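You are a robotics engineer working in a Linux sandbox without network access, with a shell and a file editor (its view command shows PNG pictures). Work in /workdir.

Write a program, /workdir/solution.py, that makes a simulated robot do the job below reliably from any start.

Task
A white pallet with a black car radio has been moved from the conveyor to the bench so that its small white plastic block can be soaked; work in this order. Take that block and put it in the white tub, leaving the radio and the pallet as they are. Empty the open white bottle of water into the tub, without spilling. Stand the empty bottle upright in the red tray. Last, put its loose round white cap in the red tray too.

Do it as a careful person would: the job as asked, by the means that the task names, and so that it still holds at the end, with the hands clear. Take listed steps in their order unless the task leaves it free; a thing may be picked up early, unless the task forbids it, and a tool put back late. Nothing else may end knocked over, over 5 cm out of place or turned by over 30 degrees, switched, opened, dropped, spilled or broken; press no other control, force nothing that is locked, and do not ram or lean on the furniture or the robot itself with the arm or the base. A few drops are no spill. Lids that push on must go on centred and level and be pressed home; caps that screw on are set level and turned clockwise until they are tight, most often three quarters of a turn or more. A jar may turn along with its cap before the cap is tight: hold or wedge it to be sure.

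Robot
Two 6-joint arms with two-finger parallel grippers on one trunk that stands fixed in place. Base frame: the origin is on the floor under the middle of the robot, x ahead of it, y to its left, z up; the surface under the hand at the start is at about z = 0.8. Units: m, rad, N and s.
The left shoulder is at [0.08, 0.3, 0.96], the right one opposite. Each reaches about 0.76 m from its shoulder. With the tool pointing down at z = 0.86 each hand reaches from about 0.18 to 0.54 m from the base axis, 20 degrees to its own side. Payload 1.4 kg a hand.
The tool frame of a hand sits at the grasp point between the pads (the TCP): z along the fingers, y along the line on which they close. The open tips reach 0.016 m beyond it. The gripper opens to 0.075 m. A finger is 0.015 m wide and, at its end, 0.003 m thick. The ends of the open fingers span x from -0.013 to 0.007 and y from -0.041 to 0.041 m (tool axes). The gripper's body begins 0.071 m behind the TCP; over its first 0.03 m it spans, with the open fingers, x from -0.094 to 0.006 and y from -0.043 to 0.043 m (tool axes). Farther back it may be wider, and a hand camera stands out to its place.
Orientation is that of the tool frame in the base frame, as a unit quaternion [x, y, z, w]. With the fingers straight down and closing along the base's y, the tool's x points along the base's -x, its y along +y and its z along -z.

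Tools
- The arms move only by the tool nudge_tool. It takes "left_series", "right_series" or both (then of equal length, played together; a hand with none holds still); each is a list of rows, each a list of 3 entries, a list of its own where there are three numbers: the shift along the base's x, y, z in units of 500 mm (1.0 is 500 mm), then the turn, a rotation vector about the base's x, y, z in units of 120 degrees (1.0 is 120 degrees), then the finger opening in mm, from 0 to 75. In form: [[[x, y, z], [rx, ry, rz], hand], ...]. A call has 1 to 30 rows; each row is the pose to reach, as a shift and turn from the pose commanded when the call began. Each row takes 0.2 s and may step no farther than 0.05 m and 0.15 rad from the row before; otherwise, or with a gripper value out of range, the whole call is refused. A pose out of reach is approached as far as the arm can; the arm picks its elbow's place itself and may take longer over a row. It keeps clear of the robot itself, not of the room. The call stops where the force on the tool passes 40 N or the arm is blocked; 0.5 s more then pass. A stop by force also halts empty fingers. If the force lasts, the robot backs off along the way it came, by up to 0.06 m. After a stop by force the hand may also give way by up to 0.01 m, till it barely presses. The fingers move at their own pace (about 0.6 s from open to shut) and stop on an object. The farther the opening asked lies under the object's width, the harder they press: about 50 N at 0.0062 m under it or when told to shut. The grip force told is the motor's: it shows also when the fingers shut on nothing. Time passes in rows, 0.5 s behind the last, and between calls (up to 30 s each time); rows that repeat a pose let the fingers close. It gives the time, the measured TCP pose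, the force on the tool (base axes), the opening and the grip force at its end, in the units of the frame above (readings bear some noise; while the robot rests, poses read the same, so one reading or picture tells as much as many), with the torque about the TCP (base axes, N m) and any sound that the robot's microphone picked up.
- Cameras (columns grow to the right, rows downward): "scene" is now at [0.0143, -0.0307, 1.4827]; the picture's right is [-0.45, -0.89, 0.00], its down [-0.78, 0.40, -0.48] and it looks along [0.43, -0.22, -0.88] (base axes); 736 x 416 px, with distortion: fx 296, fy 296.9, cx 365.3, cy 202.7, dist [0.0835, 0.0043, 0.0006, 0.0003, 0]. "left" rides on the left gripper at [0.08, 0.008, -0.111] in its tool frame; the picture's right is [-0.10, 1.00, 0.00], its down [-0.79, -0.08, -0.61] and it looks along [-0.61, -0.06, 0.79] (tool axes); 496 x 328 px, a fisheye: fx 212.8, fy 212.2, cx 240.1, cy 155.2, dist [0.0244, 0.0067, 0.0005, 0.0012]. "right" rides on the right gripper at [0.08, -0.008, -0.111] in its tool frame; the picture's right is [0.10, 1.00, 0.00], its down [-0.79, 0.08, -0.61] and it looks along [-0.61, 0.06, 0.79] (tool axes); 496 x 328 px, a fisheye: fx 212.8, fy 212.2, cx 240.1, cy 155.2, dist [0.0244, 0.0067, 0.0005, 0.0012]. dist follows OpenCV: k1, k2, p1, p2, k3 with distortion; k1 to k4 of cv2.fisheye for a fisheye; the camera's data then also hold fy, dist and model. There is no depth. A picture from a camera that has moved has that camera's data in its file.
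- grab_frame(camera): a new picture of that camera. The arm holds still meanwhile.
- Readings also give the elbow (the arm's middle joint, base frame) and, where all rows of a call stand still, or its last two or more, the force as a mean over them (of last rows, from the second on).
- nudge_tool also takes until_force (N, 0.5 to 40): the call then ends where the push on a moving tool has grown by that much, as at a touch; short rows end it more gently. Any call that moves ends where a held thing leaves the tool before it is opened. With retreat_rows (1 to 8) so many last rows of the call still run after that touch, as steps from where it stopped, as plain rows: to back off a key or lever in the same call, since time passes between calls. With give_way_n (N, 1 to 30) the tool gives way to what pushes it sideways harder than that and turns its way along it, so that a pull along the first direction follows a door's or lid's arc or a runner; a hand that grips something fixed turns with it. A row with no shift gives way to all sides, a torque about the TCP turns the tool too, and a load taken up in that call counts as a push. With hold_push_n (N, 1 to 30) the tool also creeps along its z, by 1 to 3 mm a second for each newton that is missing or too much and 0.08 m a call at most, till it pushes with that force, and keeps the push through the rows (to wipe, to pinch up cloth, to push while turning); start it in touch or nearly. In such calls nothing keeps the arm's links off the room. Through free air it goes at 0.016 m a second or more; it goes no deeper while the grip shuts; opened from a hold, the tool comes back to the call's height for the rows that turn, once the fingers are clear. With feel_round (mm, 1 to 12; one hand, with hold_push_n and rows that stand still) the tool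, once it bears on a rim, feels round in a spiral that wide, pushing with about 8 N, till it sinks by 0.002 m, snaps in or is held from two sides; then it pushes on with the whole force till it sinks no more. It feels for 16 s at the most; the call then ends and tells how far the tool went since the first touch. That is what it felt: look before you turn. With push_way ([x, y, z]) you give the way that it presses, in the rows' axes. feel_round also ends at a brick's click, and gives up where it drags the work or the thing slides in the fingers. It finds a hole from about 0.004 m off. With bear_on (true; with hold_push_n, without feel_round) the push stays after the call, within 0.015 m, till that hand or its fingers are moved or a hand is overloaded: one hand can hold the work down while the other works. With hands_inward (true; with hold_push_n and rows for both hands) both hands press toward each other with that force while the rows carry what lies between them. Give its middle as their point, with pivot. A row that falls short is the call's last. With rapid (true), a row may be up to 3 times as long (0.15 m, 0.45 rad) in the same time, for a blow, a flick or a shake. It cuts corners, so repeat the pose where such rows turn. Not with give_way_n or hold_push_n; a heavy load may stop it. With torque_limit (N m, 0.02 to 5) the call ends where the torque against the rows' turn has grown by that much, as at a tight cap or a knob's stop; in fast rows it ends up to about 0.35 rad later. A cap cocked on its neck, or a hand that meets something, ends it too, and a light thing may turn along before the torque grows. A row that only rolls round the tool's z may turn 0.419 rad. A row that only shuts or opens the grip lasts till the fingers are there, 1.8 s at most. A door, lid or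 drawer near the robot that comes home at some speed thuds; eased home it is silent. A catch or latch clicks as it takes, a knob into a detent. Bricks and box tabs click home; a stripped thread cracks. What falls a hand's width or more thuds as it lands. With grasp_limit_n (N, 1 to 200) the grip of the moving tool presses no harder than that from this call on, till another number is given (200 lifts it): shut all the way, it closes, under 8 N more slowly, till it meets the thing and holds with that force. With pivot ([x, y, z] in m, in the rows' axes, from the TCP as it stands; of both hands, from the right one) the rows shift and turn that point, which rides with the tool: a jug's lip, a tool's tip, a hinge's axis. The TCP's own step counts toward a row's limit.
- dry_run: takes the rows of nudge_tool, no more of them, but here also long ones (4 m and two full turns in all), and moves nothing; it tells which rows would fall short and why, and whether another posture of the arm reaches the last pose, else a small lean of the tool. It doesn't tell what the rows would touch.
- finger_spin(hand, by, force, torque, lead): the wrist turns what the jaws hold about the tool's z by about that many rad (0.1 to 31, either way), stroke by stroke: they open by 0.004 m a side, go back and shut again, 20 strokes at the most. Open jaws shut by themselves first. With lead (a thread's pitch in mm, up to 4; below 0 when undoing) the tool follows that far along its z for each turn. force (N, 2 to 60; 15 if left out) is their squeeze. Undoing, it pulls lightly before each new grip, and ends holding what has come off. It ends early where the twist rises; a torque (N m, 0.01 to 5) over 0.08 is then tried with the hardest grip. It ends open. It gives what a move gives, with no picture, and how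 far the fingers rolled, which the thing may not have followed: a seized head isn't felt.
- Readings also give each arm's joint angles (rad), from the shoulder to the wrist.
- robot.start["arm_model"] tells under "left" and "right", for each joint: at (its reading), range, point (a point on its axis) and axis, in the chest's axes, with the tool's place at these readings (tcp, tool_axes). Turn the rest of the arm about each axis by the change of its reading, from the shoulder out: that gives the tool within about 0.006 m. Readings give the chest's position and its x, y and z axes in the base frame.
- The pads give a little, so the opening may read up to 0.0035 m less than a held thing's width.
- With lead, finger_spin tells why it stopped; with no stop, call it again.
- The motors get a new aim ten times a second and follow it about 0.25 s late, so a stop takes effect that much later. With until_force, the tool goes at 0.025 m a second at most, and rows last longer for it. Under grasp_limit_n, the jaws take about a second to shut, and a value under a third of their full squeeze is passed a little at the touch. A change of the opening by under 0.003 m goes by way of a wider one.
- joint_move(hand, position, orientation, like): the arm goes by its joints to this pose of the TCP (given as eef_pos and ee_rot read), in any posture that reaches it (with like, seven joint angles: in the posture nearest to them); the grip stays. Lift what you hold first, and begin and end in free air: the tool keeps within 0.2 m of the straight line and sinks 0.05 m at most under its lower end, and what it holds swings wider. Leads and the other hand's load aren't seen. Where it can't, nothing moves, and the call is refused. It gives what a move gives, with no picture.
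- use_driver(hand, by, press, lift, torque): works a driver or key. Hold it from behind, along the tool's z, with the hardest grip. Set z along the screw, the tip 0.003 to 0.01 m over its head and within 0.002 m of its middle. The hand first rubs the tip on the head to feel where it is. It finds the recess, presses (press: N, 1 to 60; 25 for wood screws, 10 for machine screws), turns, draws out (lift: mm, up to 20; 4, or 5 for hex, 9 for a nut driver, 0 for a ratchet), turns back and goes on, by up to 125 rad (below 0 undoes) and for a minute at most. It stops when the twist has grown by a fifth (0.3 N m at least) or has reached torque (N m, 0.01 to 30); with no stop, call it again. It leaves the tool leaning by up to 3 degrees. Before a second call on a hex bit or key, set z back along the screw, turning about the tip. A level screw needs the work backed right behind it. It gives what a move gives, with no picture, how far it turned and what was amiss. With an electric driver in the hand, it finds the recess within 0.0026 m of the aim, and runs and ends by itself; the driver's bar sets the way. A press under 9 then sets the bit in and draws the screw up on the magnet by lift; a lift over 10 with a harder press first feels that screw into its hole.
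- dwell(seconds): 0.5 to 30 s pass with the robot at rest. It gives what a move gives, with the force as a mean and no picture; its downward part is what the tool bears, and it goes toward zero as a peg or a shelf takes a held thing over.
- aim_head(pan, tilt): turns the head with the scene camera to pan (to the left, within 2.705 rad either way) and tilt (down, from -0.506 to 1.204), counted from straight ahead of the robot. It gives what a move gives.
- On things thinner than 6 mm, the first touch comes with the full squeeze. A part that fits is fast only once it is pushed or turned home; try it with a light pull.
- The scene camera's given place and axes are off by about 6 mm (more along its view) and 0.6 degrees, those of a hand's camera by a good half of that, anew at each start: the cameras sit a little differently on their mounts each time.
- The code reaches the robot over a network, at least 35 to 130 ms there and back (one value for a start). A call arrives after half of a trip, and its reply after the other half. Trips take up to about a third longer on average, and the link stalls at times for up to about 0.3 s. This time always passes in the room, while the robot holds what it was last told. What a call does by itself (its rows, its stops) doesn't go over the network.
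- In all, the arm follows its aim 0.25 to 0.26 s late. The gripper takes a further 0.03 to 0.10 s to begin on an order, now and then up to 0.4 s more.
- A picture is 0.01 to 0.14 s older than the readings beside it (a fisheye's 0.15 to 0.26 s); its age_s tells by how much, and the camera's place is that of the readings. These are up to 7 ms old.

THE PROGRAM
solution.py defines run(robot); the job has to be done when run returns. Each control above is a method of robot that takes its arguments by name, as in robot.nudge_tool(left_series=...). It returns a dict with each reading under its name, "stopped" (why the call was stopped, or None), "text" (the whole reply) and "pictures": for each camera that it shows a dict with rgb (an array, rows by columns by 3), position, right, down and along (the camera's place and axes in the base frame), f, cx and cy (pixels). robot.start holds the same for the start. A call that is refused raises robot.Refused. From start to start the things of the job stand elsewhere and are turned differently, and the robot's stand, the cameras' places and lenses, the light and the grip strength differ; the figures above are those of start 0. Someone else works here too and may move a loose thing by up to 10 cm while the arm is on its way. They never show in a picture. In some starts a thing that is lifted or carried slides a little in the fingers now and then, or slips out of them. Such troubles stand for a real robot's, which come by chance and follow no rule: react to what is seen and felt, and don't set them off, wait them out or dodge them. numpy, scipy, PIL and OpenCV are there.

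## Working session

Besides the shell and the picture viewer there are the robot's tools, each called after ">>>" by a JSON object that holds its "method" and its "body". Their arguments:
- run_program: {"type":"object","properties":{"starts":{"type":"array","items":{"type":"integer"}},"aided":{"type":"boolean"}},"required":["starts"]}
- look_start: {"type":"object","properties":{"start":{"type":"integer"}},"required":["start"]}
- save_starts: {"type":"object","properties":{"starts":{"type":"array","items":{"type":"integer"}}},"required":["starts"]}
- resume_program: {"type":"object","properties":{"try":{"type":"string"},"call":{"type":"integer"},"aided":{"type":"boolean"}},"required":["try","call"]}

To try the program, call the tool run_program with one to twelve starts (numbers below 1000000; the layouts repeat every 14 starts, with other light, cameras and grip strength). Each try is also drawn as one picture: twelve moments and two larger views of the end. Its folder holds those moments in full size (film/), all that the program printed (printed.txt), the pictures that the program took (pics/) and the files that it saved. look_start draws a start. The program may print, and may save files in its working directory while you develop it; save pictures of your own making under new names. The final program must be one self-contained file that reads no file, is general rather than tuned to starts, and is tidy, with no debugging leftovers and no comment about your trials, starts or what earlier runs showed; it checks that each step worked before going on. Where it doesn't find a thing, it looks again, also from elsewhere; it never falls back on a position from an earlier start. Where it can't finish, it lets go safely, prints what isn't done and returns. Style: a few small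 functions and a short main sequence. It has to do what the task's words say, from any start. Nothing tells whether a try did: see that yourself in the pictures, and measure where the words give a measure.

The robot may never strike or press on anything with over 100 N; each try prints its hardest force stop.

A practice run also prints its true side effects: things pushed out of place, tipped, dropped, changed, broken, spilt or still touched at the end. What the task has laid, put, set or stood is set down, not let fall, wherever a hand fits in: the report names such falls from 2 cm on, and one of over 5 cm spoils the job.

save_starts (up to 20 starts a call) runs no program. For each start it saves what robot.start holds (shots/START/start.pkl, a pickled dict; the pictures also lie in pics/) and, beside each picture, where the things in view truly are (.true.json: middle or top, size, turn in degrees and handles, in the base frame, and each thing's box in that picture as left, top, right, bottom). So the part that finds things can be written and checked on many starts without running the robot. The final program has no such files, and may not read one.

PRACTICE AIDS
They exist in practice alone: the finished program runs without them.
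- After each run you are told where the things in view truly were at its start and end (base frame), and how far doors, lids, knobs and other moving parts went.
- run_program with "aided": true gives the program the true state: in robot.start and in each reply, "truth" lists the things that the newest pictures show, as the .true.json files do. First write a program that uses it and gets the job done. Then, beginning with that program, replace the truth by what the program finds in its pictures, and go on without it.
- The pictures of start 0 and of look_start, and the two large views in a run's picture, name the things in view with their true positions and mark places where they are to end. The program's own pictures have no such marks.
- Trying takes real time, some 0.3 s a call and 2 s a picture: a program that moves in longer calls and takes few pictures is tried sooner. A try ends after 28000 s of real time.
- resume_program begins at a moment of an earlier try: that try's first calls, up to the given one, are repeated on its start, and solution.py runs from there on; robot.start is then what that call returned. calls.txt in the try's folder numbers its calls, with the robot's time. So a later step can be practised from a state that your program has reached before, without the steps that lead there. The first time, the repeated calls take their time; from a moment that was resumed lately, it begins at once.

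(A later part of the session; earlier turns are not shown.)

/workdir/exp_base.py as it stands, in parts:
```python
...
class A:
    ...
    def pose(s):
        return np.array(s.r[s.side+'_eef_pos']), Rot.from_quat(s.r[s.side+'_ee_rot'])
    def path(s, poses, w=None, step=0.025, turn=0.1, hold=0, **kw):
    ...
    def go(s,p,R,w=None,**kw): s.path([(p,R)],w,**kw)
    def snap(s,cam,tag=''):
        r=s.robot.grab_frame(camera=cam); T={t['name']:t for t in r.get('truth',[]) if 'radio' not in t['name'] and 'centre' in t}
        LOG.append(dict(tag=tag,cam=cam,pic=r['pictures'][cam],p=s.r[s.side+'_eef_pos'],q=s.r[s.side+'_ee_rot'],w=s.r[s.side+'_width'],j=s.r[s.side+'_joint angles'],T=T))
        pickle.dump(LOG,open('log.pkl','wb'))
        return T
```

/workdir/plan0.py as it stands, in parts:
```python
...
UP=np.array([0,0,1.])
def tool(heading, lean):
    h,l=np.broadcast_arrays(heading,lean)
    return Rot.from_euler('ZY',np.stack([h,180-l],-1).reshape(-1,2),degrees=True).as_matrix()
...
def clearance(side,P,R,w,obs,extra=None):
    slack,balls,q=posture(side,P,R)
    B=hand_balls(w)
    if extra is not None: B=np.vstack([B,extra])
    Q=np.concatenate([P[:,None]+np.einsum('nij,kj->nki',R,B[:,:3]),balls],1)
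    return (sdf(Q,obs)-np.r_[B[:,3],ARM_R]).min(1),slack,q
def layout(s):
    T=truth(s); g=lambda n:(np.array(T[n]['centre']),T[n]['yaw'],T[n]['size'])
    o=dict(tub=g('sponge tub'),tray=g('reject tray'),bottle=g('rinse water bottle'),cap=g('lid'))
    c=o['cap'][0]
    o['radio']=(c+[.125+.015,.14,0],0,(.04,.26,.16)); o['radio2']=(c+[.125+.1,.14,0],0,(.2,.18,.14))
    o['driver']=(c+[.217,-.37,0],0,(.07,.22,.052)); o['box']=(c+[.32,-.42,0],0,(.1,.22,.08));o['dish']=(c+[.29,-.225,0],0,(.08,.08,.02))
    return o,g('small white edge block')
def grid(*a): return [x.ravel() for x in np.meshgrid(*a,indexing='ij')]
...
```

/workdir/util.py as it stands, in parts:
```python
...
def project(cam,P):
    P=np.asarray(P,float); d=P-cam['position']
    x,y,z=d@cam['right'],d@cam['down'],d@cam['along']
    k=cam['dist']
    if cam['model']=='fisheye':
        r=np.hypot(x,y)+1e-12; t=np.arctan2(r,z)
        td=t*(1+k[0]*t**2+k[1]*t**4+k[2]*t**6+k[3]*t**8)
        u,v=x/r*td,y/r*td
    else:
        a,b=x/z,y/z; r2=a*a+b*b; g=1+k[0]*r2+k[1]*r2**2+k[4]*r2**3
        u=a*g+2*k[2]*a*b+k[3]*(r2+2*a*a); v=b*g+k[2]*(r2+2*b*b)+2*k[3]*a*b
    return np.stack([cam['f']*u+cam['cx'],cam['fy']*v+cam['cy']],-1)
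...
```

View /workdir/v/a.png

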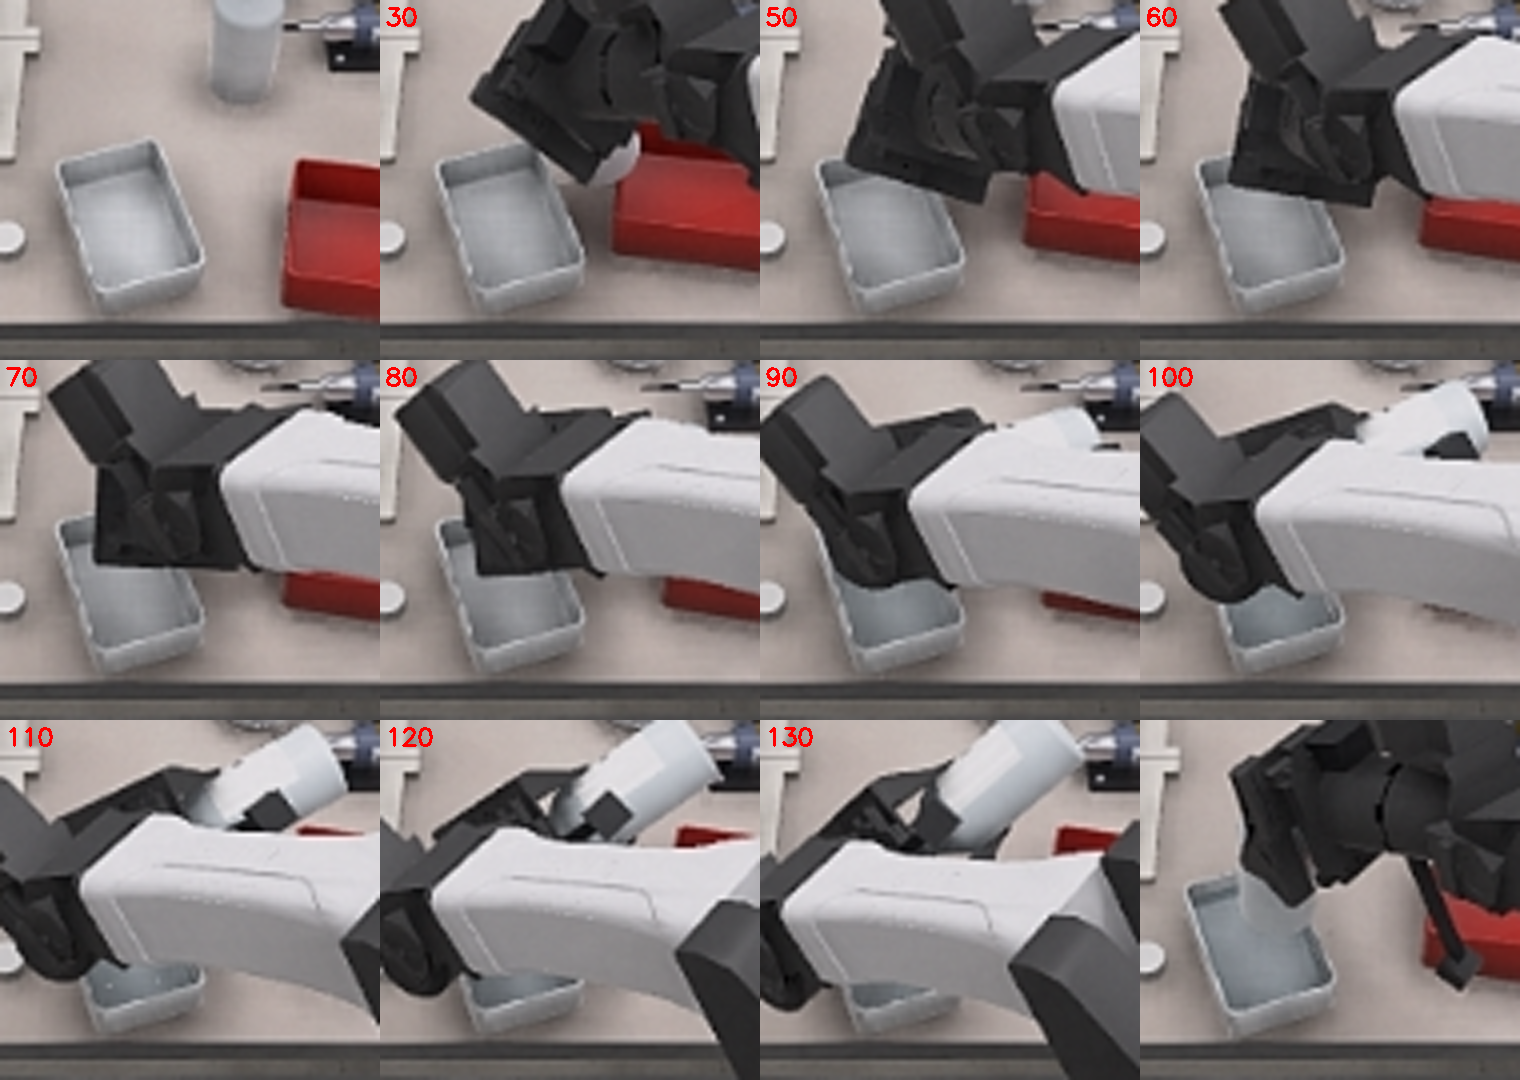

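```bash
cd /workdir; cat > /tmp/b.py <<'E'
import sys; sys.path.insert(0,'/workdir')
from plan0 import *
np.set_printoptions(precision=2,suppress=True,linewidth=200)
o,b=layout(2); o.pop('bottle'); t=o['tub'][0]
u=tool(0,65)[0].T@UP
for th in (60,80,100,120,135,145,155):
    mu,rel=grid(np.arange(60,180,10.),np.arange(-150,1,5.))
    m=np.c_[np.cos(np.radians(mu)),np.sin(np.radians(mu)),0*mu]
    R=Rot.from_rotvec(np.cross(UP,m)*np.radians(th)).as_matrix()@tool(mu+rel,65)
    P=np.r_[t[:2],.925]-R@u*.06
    c,k,q=clearance('right',P,R,.06,o)
    ok=(c>.012)&(k>.05); print(th,[(int(a),int(rel[ok&(mu==a)].min()),int(rel[ok&(mu==a)].max())) for a in np.unique(mu[ok])])
E
python3 /tmp/b.py
```

```text
60 [(60, -70, 0), (70, -85, 0), (80, -95, 0), (90, -105, 0), (100, -110, 0), (110, -110, -5), (120, -85, -5), (130, -85, -5), (140, -95, -5), (150, -95, -10), (160, -85, -25), (170, -85, -40)]
80 [(70, -65, -40), (80, -85, -25), (90, -95, -20), (100, -95, -15), (110, -95, -10), (120, -95, -5), (130, -95, -5), (140, -95, 0), (150, -95, 0), (160, -95, -30), (170, -95, -50)]
100 [(80, -75, -60), (90, -85, -40), (100, -90, -25), (110, -90, -20), (120, -85, -10), (130, -85, -5), (140, -85, 0), (150, -85, 0), (160, -85, -60), (170, -85, -70)]
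120 [(90, -70, -55), (100, -70, -40), (110, -65, -30), (120, -60, -15), (130, -50, -10), (140, -30, 0), (150, -10, 0)]
135 [(100, -55, -50), (110, -45, -35), (120, -40, -20), (130, -25, -10), (140, -15, 0), (150, 0, 0)]
145 [(120, -30, -25), (130, -20, -15), (140, -10, -5)]
155 []
```

```bash
cd /workdir; cat exp_base.py > solution.py; cat >> solution.py <<'E'
def run(robot):
    L,Rr=A(robot,'left'),A(robot,'right')
    L.path([([0.36,0.3,0.98],tool(0,10)),([0.3,0.55,1.05],tool(45,40))])
    Rr.path([([0.38,-0.3,0.98],tool(0,10)),([0.3,-0.55,1.05],tool(-45,40))])
    robot.aim_head(pan=0,tilt=0.95)
    T=Rr.snap('scene')
    b=np.array(T['rinse water bottle']['centre']); t=np.array(T['sponge tub']['centre'])
    R=tool(65,65); g=np.r_[b[:2],0.888]; d=np.array([np.cos(1.13),np.sin(1.13),0])
    Rr.go(g-0.05*d+[0,0,.12],R)
    Rr.go(g-0.05*d+[0,0,.01],R)
    Rr.snap('right')
    Rr.go(g+0.004*d,R,step=.01)
    Rr.snap('right')
    Rr.go(*Rr.pose(),w=0,grasp_limit_n=40,hold=4)
    print(Rr.snap('right')['rinse water bottle'])
    Rr.go(g+[0,0,.12],R,step=.015)
    print(Rr.snap('right')['rinse water bottle'])
    u=R.inv().apply(UP); mu=np.radians(125); m=np.array([np.cos(mu),np.sin(mu),0])
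    def at(th):
        Q=Rot.from_rotvec(np.cross(UP,m)*np.radians(th))*tool(np.interp(th,[0,60,100,145],[55,70,85,103]),65)
        return np.r_[t[:2],np.interp(th,[0,60,90,135],[1.05,.975,.94,.925])]-m*0.01-Q.apply(u)*.06,Q
    Rr.path([at(a) for a in np.arange(0,61,5)])
    Rr.go(*at(60))
    L.path([([0.45,0.3,1.05],tool(-30,45)),([0.48,0.17,0.96],tool(-90,48))])
    last=60
    for th in(70,80,85,90,95,100,105,110,115,120,125,130,135,140,145):
        Rr.path([at(a) for a in np.arange(last+2.5,th+.1,2.5)],hold=5); last=th
        T=Rr.snap('left',th); print(th,T.get('rinse water bottle'))
    Rr.path([at(a) for a in np.arange(140,-1,-5)])
    Rr.snap('left');Rr.snap('scene')
E
```

```text
(no output)
```

>>> {"method": "run_program", "body": {"starts": [2], "aided": true}}

```text
start 2: the program ran to its end; ended at 71 s after 49 calls; force stops 0; side effects: water bottle is still touched; picture: runs/005_start2/film.png
truly, at the start (base frame, m): small white edge block middle [0.522, 0.242, 0.809], turned -90.0 degrees; sponge tub middle [0.459, 0.011, 0.82], turned -163.0 degrees; rinse water bottle middle [0.627, -0.091, 0.874], turned 90.0 degrees; reject tray top [0.434, -0.194, 0.804], turned 171.0 degrees; lid middle [0.45, 0.11, 0.808], turned -90.0 degrees; reject tray middle [0.434, -0.194, 0.827], turned 171.0 degrees; radio back key middle [0.571, 0.276, 0.844], slid to -0.0 (shut 0.0, open 0.001); radio test key middle [0.58, 0.337, 0.888], slid to -0.0 (shut 0.0, open 0.001); radio seek key middle [0.57, 0.25, 0.844], slid to -0.0 (shut 0.0, open 0.001); radio disc key middle [0.582, 0.337, 0.904], slid to -0.0 (shut 0.0, open 0.001); radio am key middle [0.584, 0.337, 0.92], slid to -0.0 (shut 0.0, open 0.001); radio aux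 key middle [0.584, 0.356, 0.904], slid to -0.0 (shut 0.0, open 0.001); radio tone key middle [0.571, 0.224, 0.844], slid to -0.0 (shut 0.0, open 0.001); radio fm key middle [0.586, 0.356, 0.92], slid to -0.0 (shut 0.0, open 0.001); radio power key middle [0.588, 0.346, 0.936], slid to -0.0 (shut 0.0, open 0.001); radio lower right soft key middle [0.577, 0.188, 0.881], slid to -0.0 (shut 0.0, open 0.001)
truly, at the end (base frame, m): small white edge block middle [0.522, 0.242, 0.809], turned -90.0 degrees; sponge tub middle [0.459, 0.011, 0.82], turned -163.0 degrees; rinse water bottle middle [0.464, -0.001, 0.968], turned 77.0 degrees; reject tray top [0.434, -0.194, 0.804], turned 171.0 degrees; lid middle [0.45, 0.11, 0.808], turned -90.0 degrees; reject tray middle [0.434, -0.194, 0.827], turned 171.0 degrees; radio eject key middle [0.588, 0.153, 0.936], slid to -0.0 (shut 0.0, open 0.001); radio number one key middle [0.584, 0.168, 0.921], slid to -0.0 (shut 0.0, open 0.001); radio number two key middle [0.585, 0.153, 0.921], slid to -0.0 (shut 0.0, open 0.001); radio number four key middle [0.582, 0.168, 0.908], slid to -0.0 (shut 0.0, open 0.001); radio upper right soft key middle [0.58, 0.188, 0.902], slid to -0.0 (shut 0.0, open 0.001); radio number five key middle [0.584, 0.153, 0.908], slid to -0.0 (shut 0.0, open 0.001); radio number three key middle [0.587, 0.138, 0.921], slid to -0.0 (shut 0.0, open 0.001); radio number seven key middle [0.58, 0.168, 0.895], slid to -0.0 (shut 0.0, open 0.001); radio number six key middle [0.585, 0.138, 0.907], slid to -0.0 (shut 0.0, open 0.001); radio number eight key middle [0.582, 0.153, 0.895], slid to -0.0 (shut 0.0, open 0.001)
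truly, parts that move: radio back key slides from 0 (shut) to 1 (open) mm: -0 at the start, -0 to -0 on the way, -0 at the end; radio test key slides from 0 (shut) to 1 (open) mm: -0 at the start, -0 to -0 on the way, -0 at the end; radio seek key slides from 0 (shut) to 1 (open) mm: -0 at the start, -0 to -0 on the way, -0 at the end; radio disc key slides from 0 (shut) to 1 (open) mm: -0 at the start, -0 to -0 on the way, -0 at the end; radio am key slides from 0 (shut) to 1 (open) mm: -0 at the start, -0 to -0 on the way, -0 at the end; radio aux key slides from 0 (shut) to 1 (open) mm: -0 at the start, -0 to -0 on the way, -0 at the end; radio tone key slides from 0 (shut) to 1 (open) mm: -0 at the start, -0 to -0 on the way, -0 at the end; radio fm key slides from 0 (shut) to 1 (open) mm: -0 at the start, -0 to -0 on the way, -0 at the end
}
right 45.4 err [ 1.3 -0.3  3.8] [-0.3 -0.4  0.5] None [-3.0, -3.9, -0.5] 0.0588 35.1 []
100 {'name': 'rinse water bottle', 'centre': [0.505, -0.059, 0.944], 'size': [0.06, 0.06, 0.148], 'yaw': 2.0, 'tilt': 99, 'foot_top_z': [0.897, 0.991]}
right 47.5 err [2.1 0.8 1.1] [ 0.4 -0.5 -0.2] None [-1.3, -2.9, -1.4] 0.0588 34.6 []
105 {'name': 'rinse water bottle', 'centre': [0.505, -0.056, 0.946], 'size': [0.06, 0.06, 0.148], 'yaw': -14.0, 'tilt': 104, 'foot_top_z': [0.894, 0.998]}
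right 49.5 err [ 0.4 -0.7  2.8] [ 0.  -0.4  0.1] None [-1.7, -2.3, 1.4] 0.0586 34.3 []
110 {'name': 'rinse water bottle', 'centre': [0.503, -0.056, 0.952], 'size': [0.06, 0.06, 0.148], 'yaw': -28.0, 'tilt': 109, 'foot_top_z': [0.896, 1.008]}
right 51.6 err [-0.1  0.4 -0.2] [ 0.1 -0.2 -0. ] None [-2.7, -4.1, 0.0] 0.0586 33.9 []
115 {'name': 'rinse water bottle', 'centre': [0.501, -0.053, 0.953], 'size': [0.06, 0.06, 0.148], 'yaw': -37.0, 'tilt': 114, 'foot_top_z': [0.893, 1.014]}
right 53.7 err [ 0.3 -0.3  0.3] [-0.1  0.2 -0. ] None [-1.9, -3.9, -0.2] 0.0586 33.9 []
120 {'name': 'rinse water bottle', 'centre': [0.501, -0.051, 0.958], 'size': [0.06, 0.06, 0.148], 'yaw': -44.0, 'tilt': 119, 'foot_top_z': [0.894, 1.022]}
right 55.8 err [-0.1  0.9 -0.2] [ 0.1 -0.   0.1] None [-2.3, -4.8, 0.6] 0.0586 34.0 []
125 {'name': 'rinse water bottle', 'centre': [0.499, -0.046, 0.961], 'size': [0.06, 0.06, 0.148], 'yaw': -48.0, 'tilt': 124, 'foot_top_z': [0.894, 1.028]}
right 57.8 err [ 0.1 -0.7  0.7] [-0.   0.  -0.2] None [-1.2, -4.8, -0.7] 0.0586 34.1 []
130 {'name': 'rinse water bottle', 'centre': [0.498, -0.044, 0.965], 'size': [0.06, 0.06, 0.148], 'yaw': -53.0, 'tilt': 129, 'foot_top_z': [0.895, 1.036]}
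right 59.9 err [-0.9 -1.2 -0.9] [-0.5  0.3  0.2] None [-1.9, -3.7, 1.0] 0.0586 33.9 []
135 {'name': 'rinse water bottle', 'centre': [0.495, -0.041, 0.967], 'size': [0.06, 0.06, 0.148], 'yaw': -56.0, 'tilt': 134, 'foot_top_z': [0.893, 1.04]}
right 62.0 err [1.3 0.5 0.5] [ 0.2 -0.1 -0.1] None [-0.4, -3.0, 0.8] 0.0586 34.3 []
140 {'name': 'rinse water bottle', 'centre': [0.495, -0.035, 0.972], 'size': [0.06, 0.06, 0.148], 'yaw': -58.0, 'tilt': 139, 'foot_top_z': [0.896, 1.049]}
right 64.1 err [ 0.7  0.3 -2.7] [-0.4  0.1  0.1] None [-0.8, -2.9, 0.9] 0.0586 34.8 []
145 {'name': 'rinse water bottle', 'centre': [0.492, -0.03, 0.973], 'size': [0.06, 0.06, 0.148], 'yaw': -60.0, 'tilt': 144, 'foot_top_z': [0.894, 1.053]}
right 70.5 err [-2.4  2.6 -4.3] [-1.5  1.3  0. ] None [4.8, 4.0, 0.4] 0.0586 33.8 []
```

```bash
cd /workdir; sed -e "s/'name': 'rinse water bottle', //; s/'size': \[[^]]*\], //g" runs/005_start2/printed.txt | head -14 | cut -c1-160; python3 -c "
from util import *
L=pickle.load(open('runs/005_start2/log.pkl','rb'))
H=[]
for l in L:
    if l['cam']=='left':
        c=project(l['pic'],[.46,.011,.88]).astype(int)
        im=cv2.resize(l['pic']['rgb'][0:135,170:330,::-1][::-1,::-1],None,fx=2.3,fy=2.3,interpolation=cv2.INTER_CUBIC); cv2.putText(im,str(l['tag']),(5,25),0,.8,(0,0,255),2); H.append(im)
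print(c)
cv2.imwrite('v/a.png',np.vstack([np.hstack(H[4*i:4*i+4]) for i in range(4)]))
"
```

```text
left 3.8 err [-2.5 -4.2 -2.4] [-0.1  0.9 -0.2] None [0.8, -1.1, -0.8] 0.075 0.1 []
right 7.3 err [ 0.2 -0.7 -0.7] [-0.2  0.4  0.2] None [3.3, -2.8, 2.6] 0.075 0.1 []
right 13.4 err [-0.1 -2.7  4.8] [ 0.2 -0.3 -0.6] None [-9.8, -0.3, -2.9] 0.075 0.2 []
right 15.0 err [1.2 1.2 3.1] [ 0.1 -0.1 -0.2] None [-5.0, -0.4, 1.9] 0.075 0.2 []
right 16.9 err [-3.5 -0.  -2.6] [0.3 0.6 0.9] None [-8.0, -1.2, 0.4] 0.075 0.0 []
right 18.9 err [4.3 0.1 3.9] [ 0.  -1.4  0. ] None [-4.2, -1.0, 1.1] 0.059 37.1 []
{'centre': [0.632, -0.093, 0.875], 'yaw': 88.0, 'tilt': 4, 'foot_top_z': [0.799, 0.952]}
right 21.2 err [ -5.5  -1.3 -31. ] [-1.3  4.5 -0.5] None [-7.1, -0.6, -5.0] 0.059 36.4 []
{'centre': [0.622, -0.098, 0.961], 'yaw': 86.0, 'tilt': 8, 'foot_top_z': [0.884, 1.039]}
right 25.9 err [-5.7 -1.3  7.2] [-0.3  1.8  3.1] None [-2.1, -2.3, -2.0] 0.059 36.8 []
right 26.7 err [0.5 1.  0.8] [-0.7  0.   0.4] None [-0.6, -2.2, -1.4] 0.059 36.3 []
left 32.2 err [0.5 7.3 3.8] [-0.2  0.3  0.5] None [-7.8, -1.3, -3.7] 0.075 0.0 []
right 34.6 err [ 0.8  0.4 -1.4] [ 0.9 -0.   0. ] None [-2.6, -3.5, -2.5] 0.059 36.4 []
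70 {'centre': [0.501, -0.057, 0.929], 'yaw': 74.0, 'tilt': 67, 'foot_top_z': [0.863, 0.994]}
[227 104]
```

View /workdir/v/a.png

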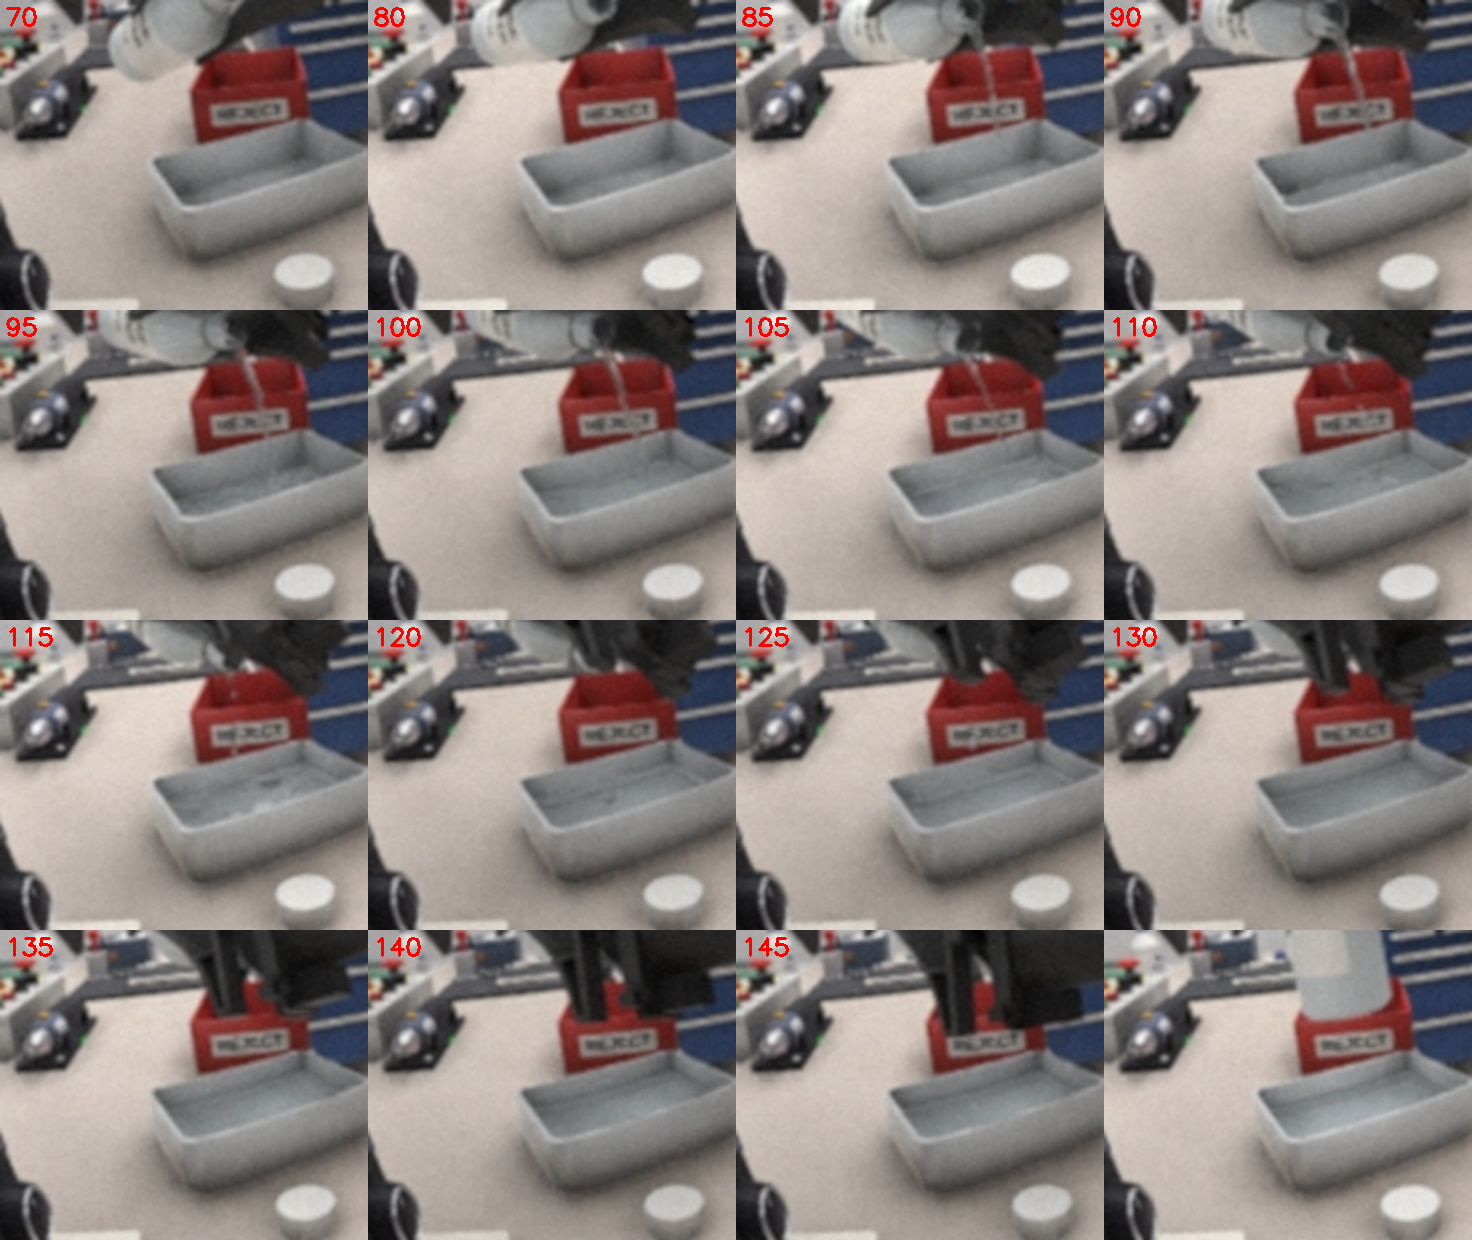

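```bash
cd /workdir; cat > /tmp/a.py <<'E'
import sys; sys.path.insert(0,'/workdir')
from util import *
from scipy.spatial.transform import Rotation as Rot
np.set_printoptions(precision=1,suppress=True,linewidth=200)
for run in('004','005'):
    L=pickle.load(open(f'runs/{run}_start2/log.pkl','rb'))
    for l in L[2:]:
        if 'rinse water bottle' in l['T'] and (l['cam']!='scene') and l['w']<.065 and l['tag'] in('',50,80,100,120):
            R=Rot.from_quat(l['q']); d=np.array(l['T']['rinse water bottle']['centre'])-l['p']
            print(run,l['tag'],'base',d*1e3,'tool',R.inv().apply(d)*1e3)
L=pickle.load(open(f'runs/004_start2/log.pkl','rb'))
cam=L[3]['pic']
b=np.array(L[3]['T']['rinse water bottle']['centre']); v=b-cam['position']; v[2]=0; v/=np.linalg.norm(v); n=np.cross([0,0,1],v)
res=.00025
Z,Y=np.meshgrid(np.arange(.97,.77,-res),np.arange(-.06,.06,res),indexing='ij')
uv=project(cam,b*[1,1,0]+Y[...,None]*n+Z[...,None]*[0,0,1]).astype(np.float32)
im=cv2.remap(cam['rgb'],uv[...,0],uv[...,1],cv2.INTER_CUBIC)[:,:,::-1].copy()
for z in np.arange(.78,.97,.01):
    r=int((.97-z)/res); cv2.line(im,(0,r),(480,r),(0,200,255),1); cv2.putText(im,f'{z*1000-800:.0f}',(2,r),0,.4,(255,0,0))
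for y in np.arange(-.05,.06,.01):
    r=int((.06+y)/res); cv2.line(im,(r,0),(r,800),(0,200,255),1)
print(cam['position']*1e3,b*1e3)
cv2.imwrite('v/a.png',im)
E
python3 /tmp/a.py
```

```text
004  base [  8.5  -1.4 -24.1] tool [19.9 -6.3 14.8]
004  base [  5.6  -1.3 -27.9] tool [21.6 -6.2 17.5]
004 50 base [  8.9 -14.8 -23. ] tool [22.8  3.5 17.1]
004 80 base [ 12.  -19.8 -14.6] tool [18.3  4.6 19.9]
004 100 base [ 14.  -19.3  -7.7] tool [13.8  3.6 20.6]
004 120 base [ 15.9 -17.5  -0.4] tool [10.9  0.6 21. ]
004  base [  7.   -0.9 -28.4] tool [23.7 -5.5 16.3]
005  base [  2.5  -5.7 -14.3] tool [14.8 -4.5  2.1]
005  base [  0.5  -5.7 -16. ] tool [16.3 -3.9  3.1]
005 80 base [  3.1 -14.4 -11.4] tool [13.2 10.6  7.8]
005 100 base [  5.1 -13.1  -6.9] tool [9.  8.6 9.5]
005 120 base [  6.2 -10.9  -2.3] tool [6.1 5.3 9.9]
005  base [  1.7  -6.4 -17.7] tool [17.7 -5.1  4.2]
[ 503.7 -210.4  869.4] [627. -91. 874.]
```

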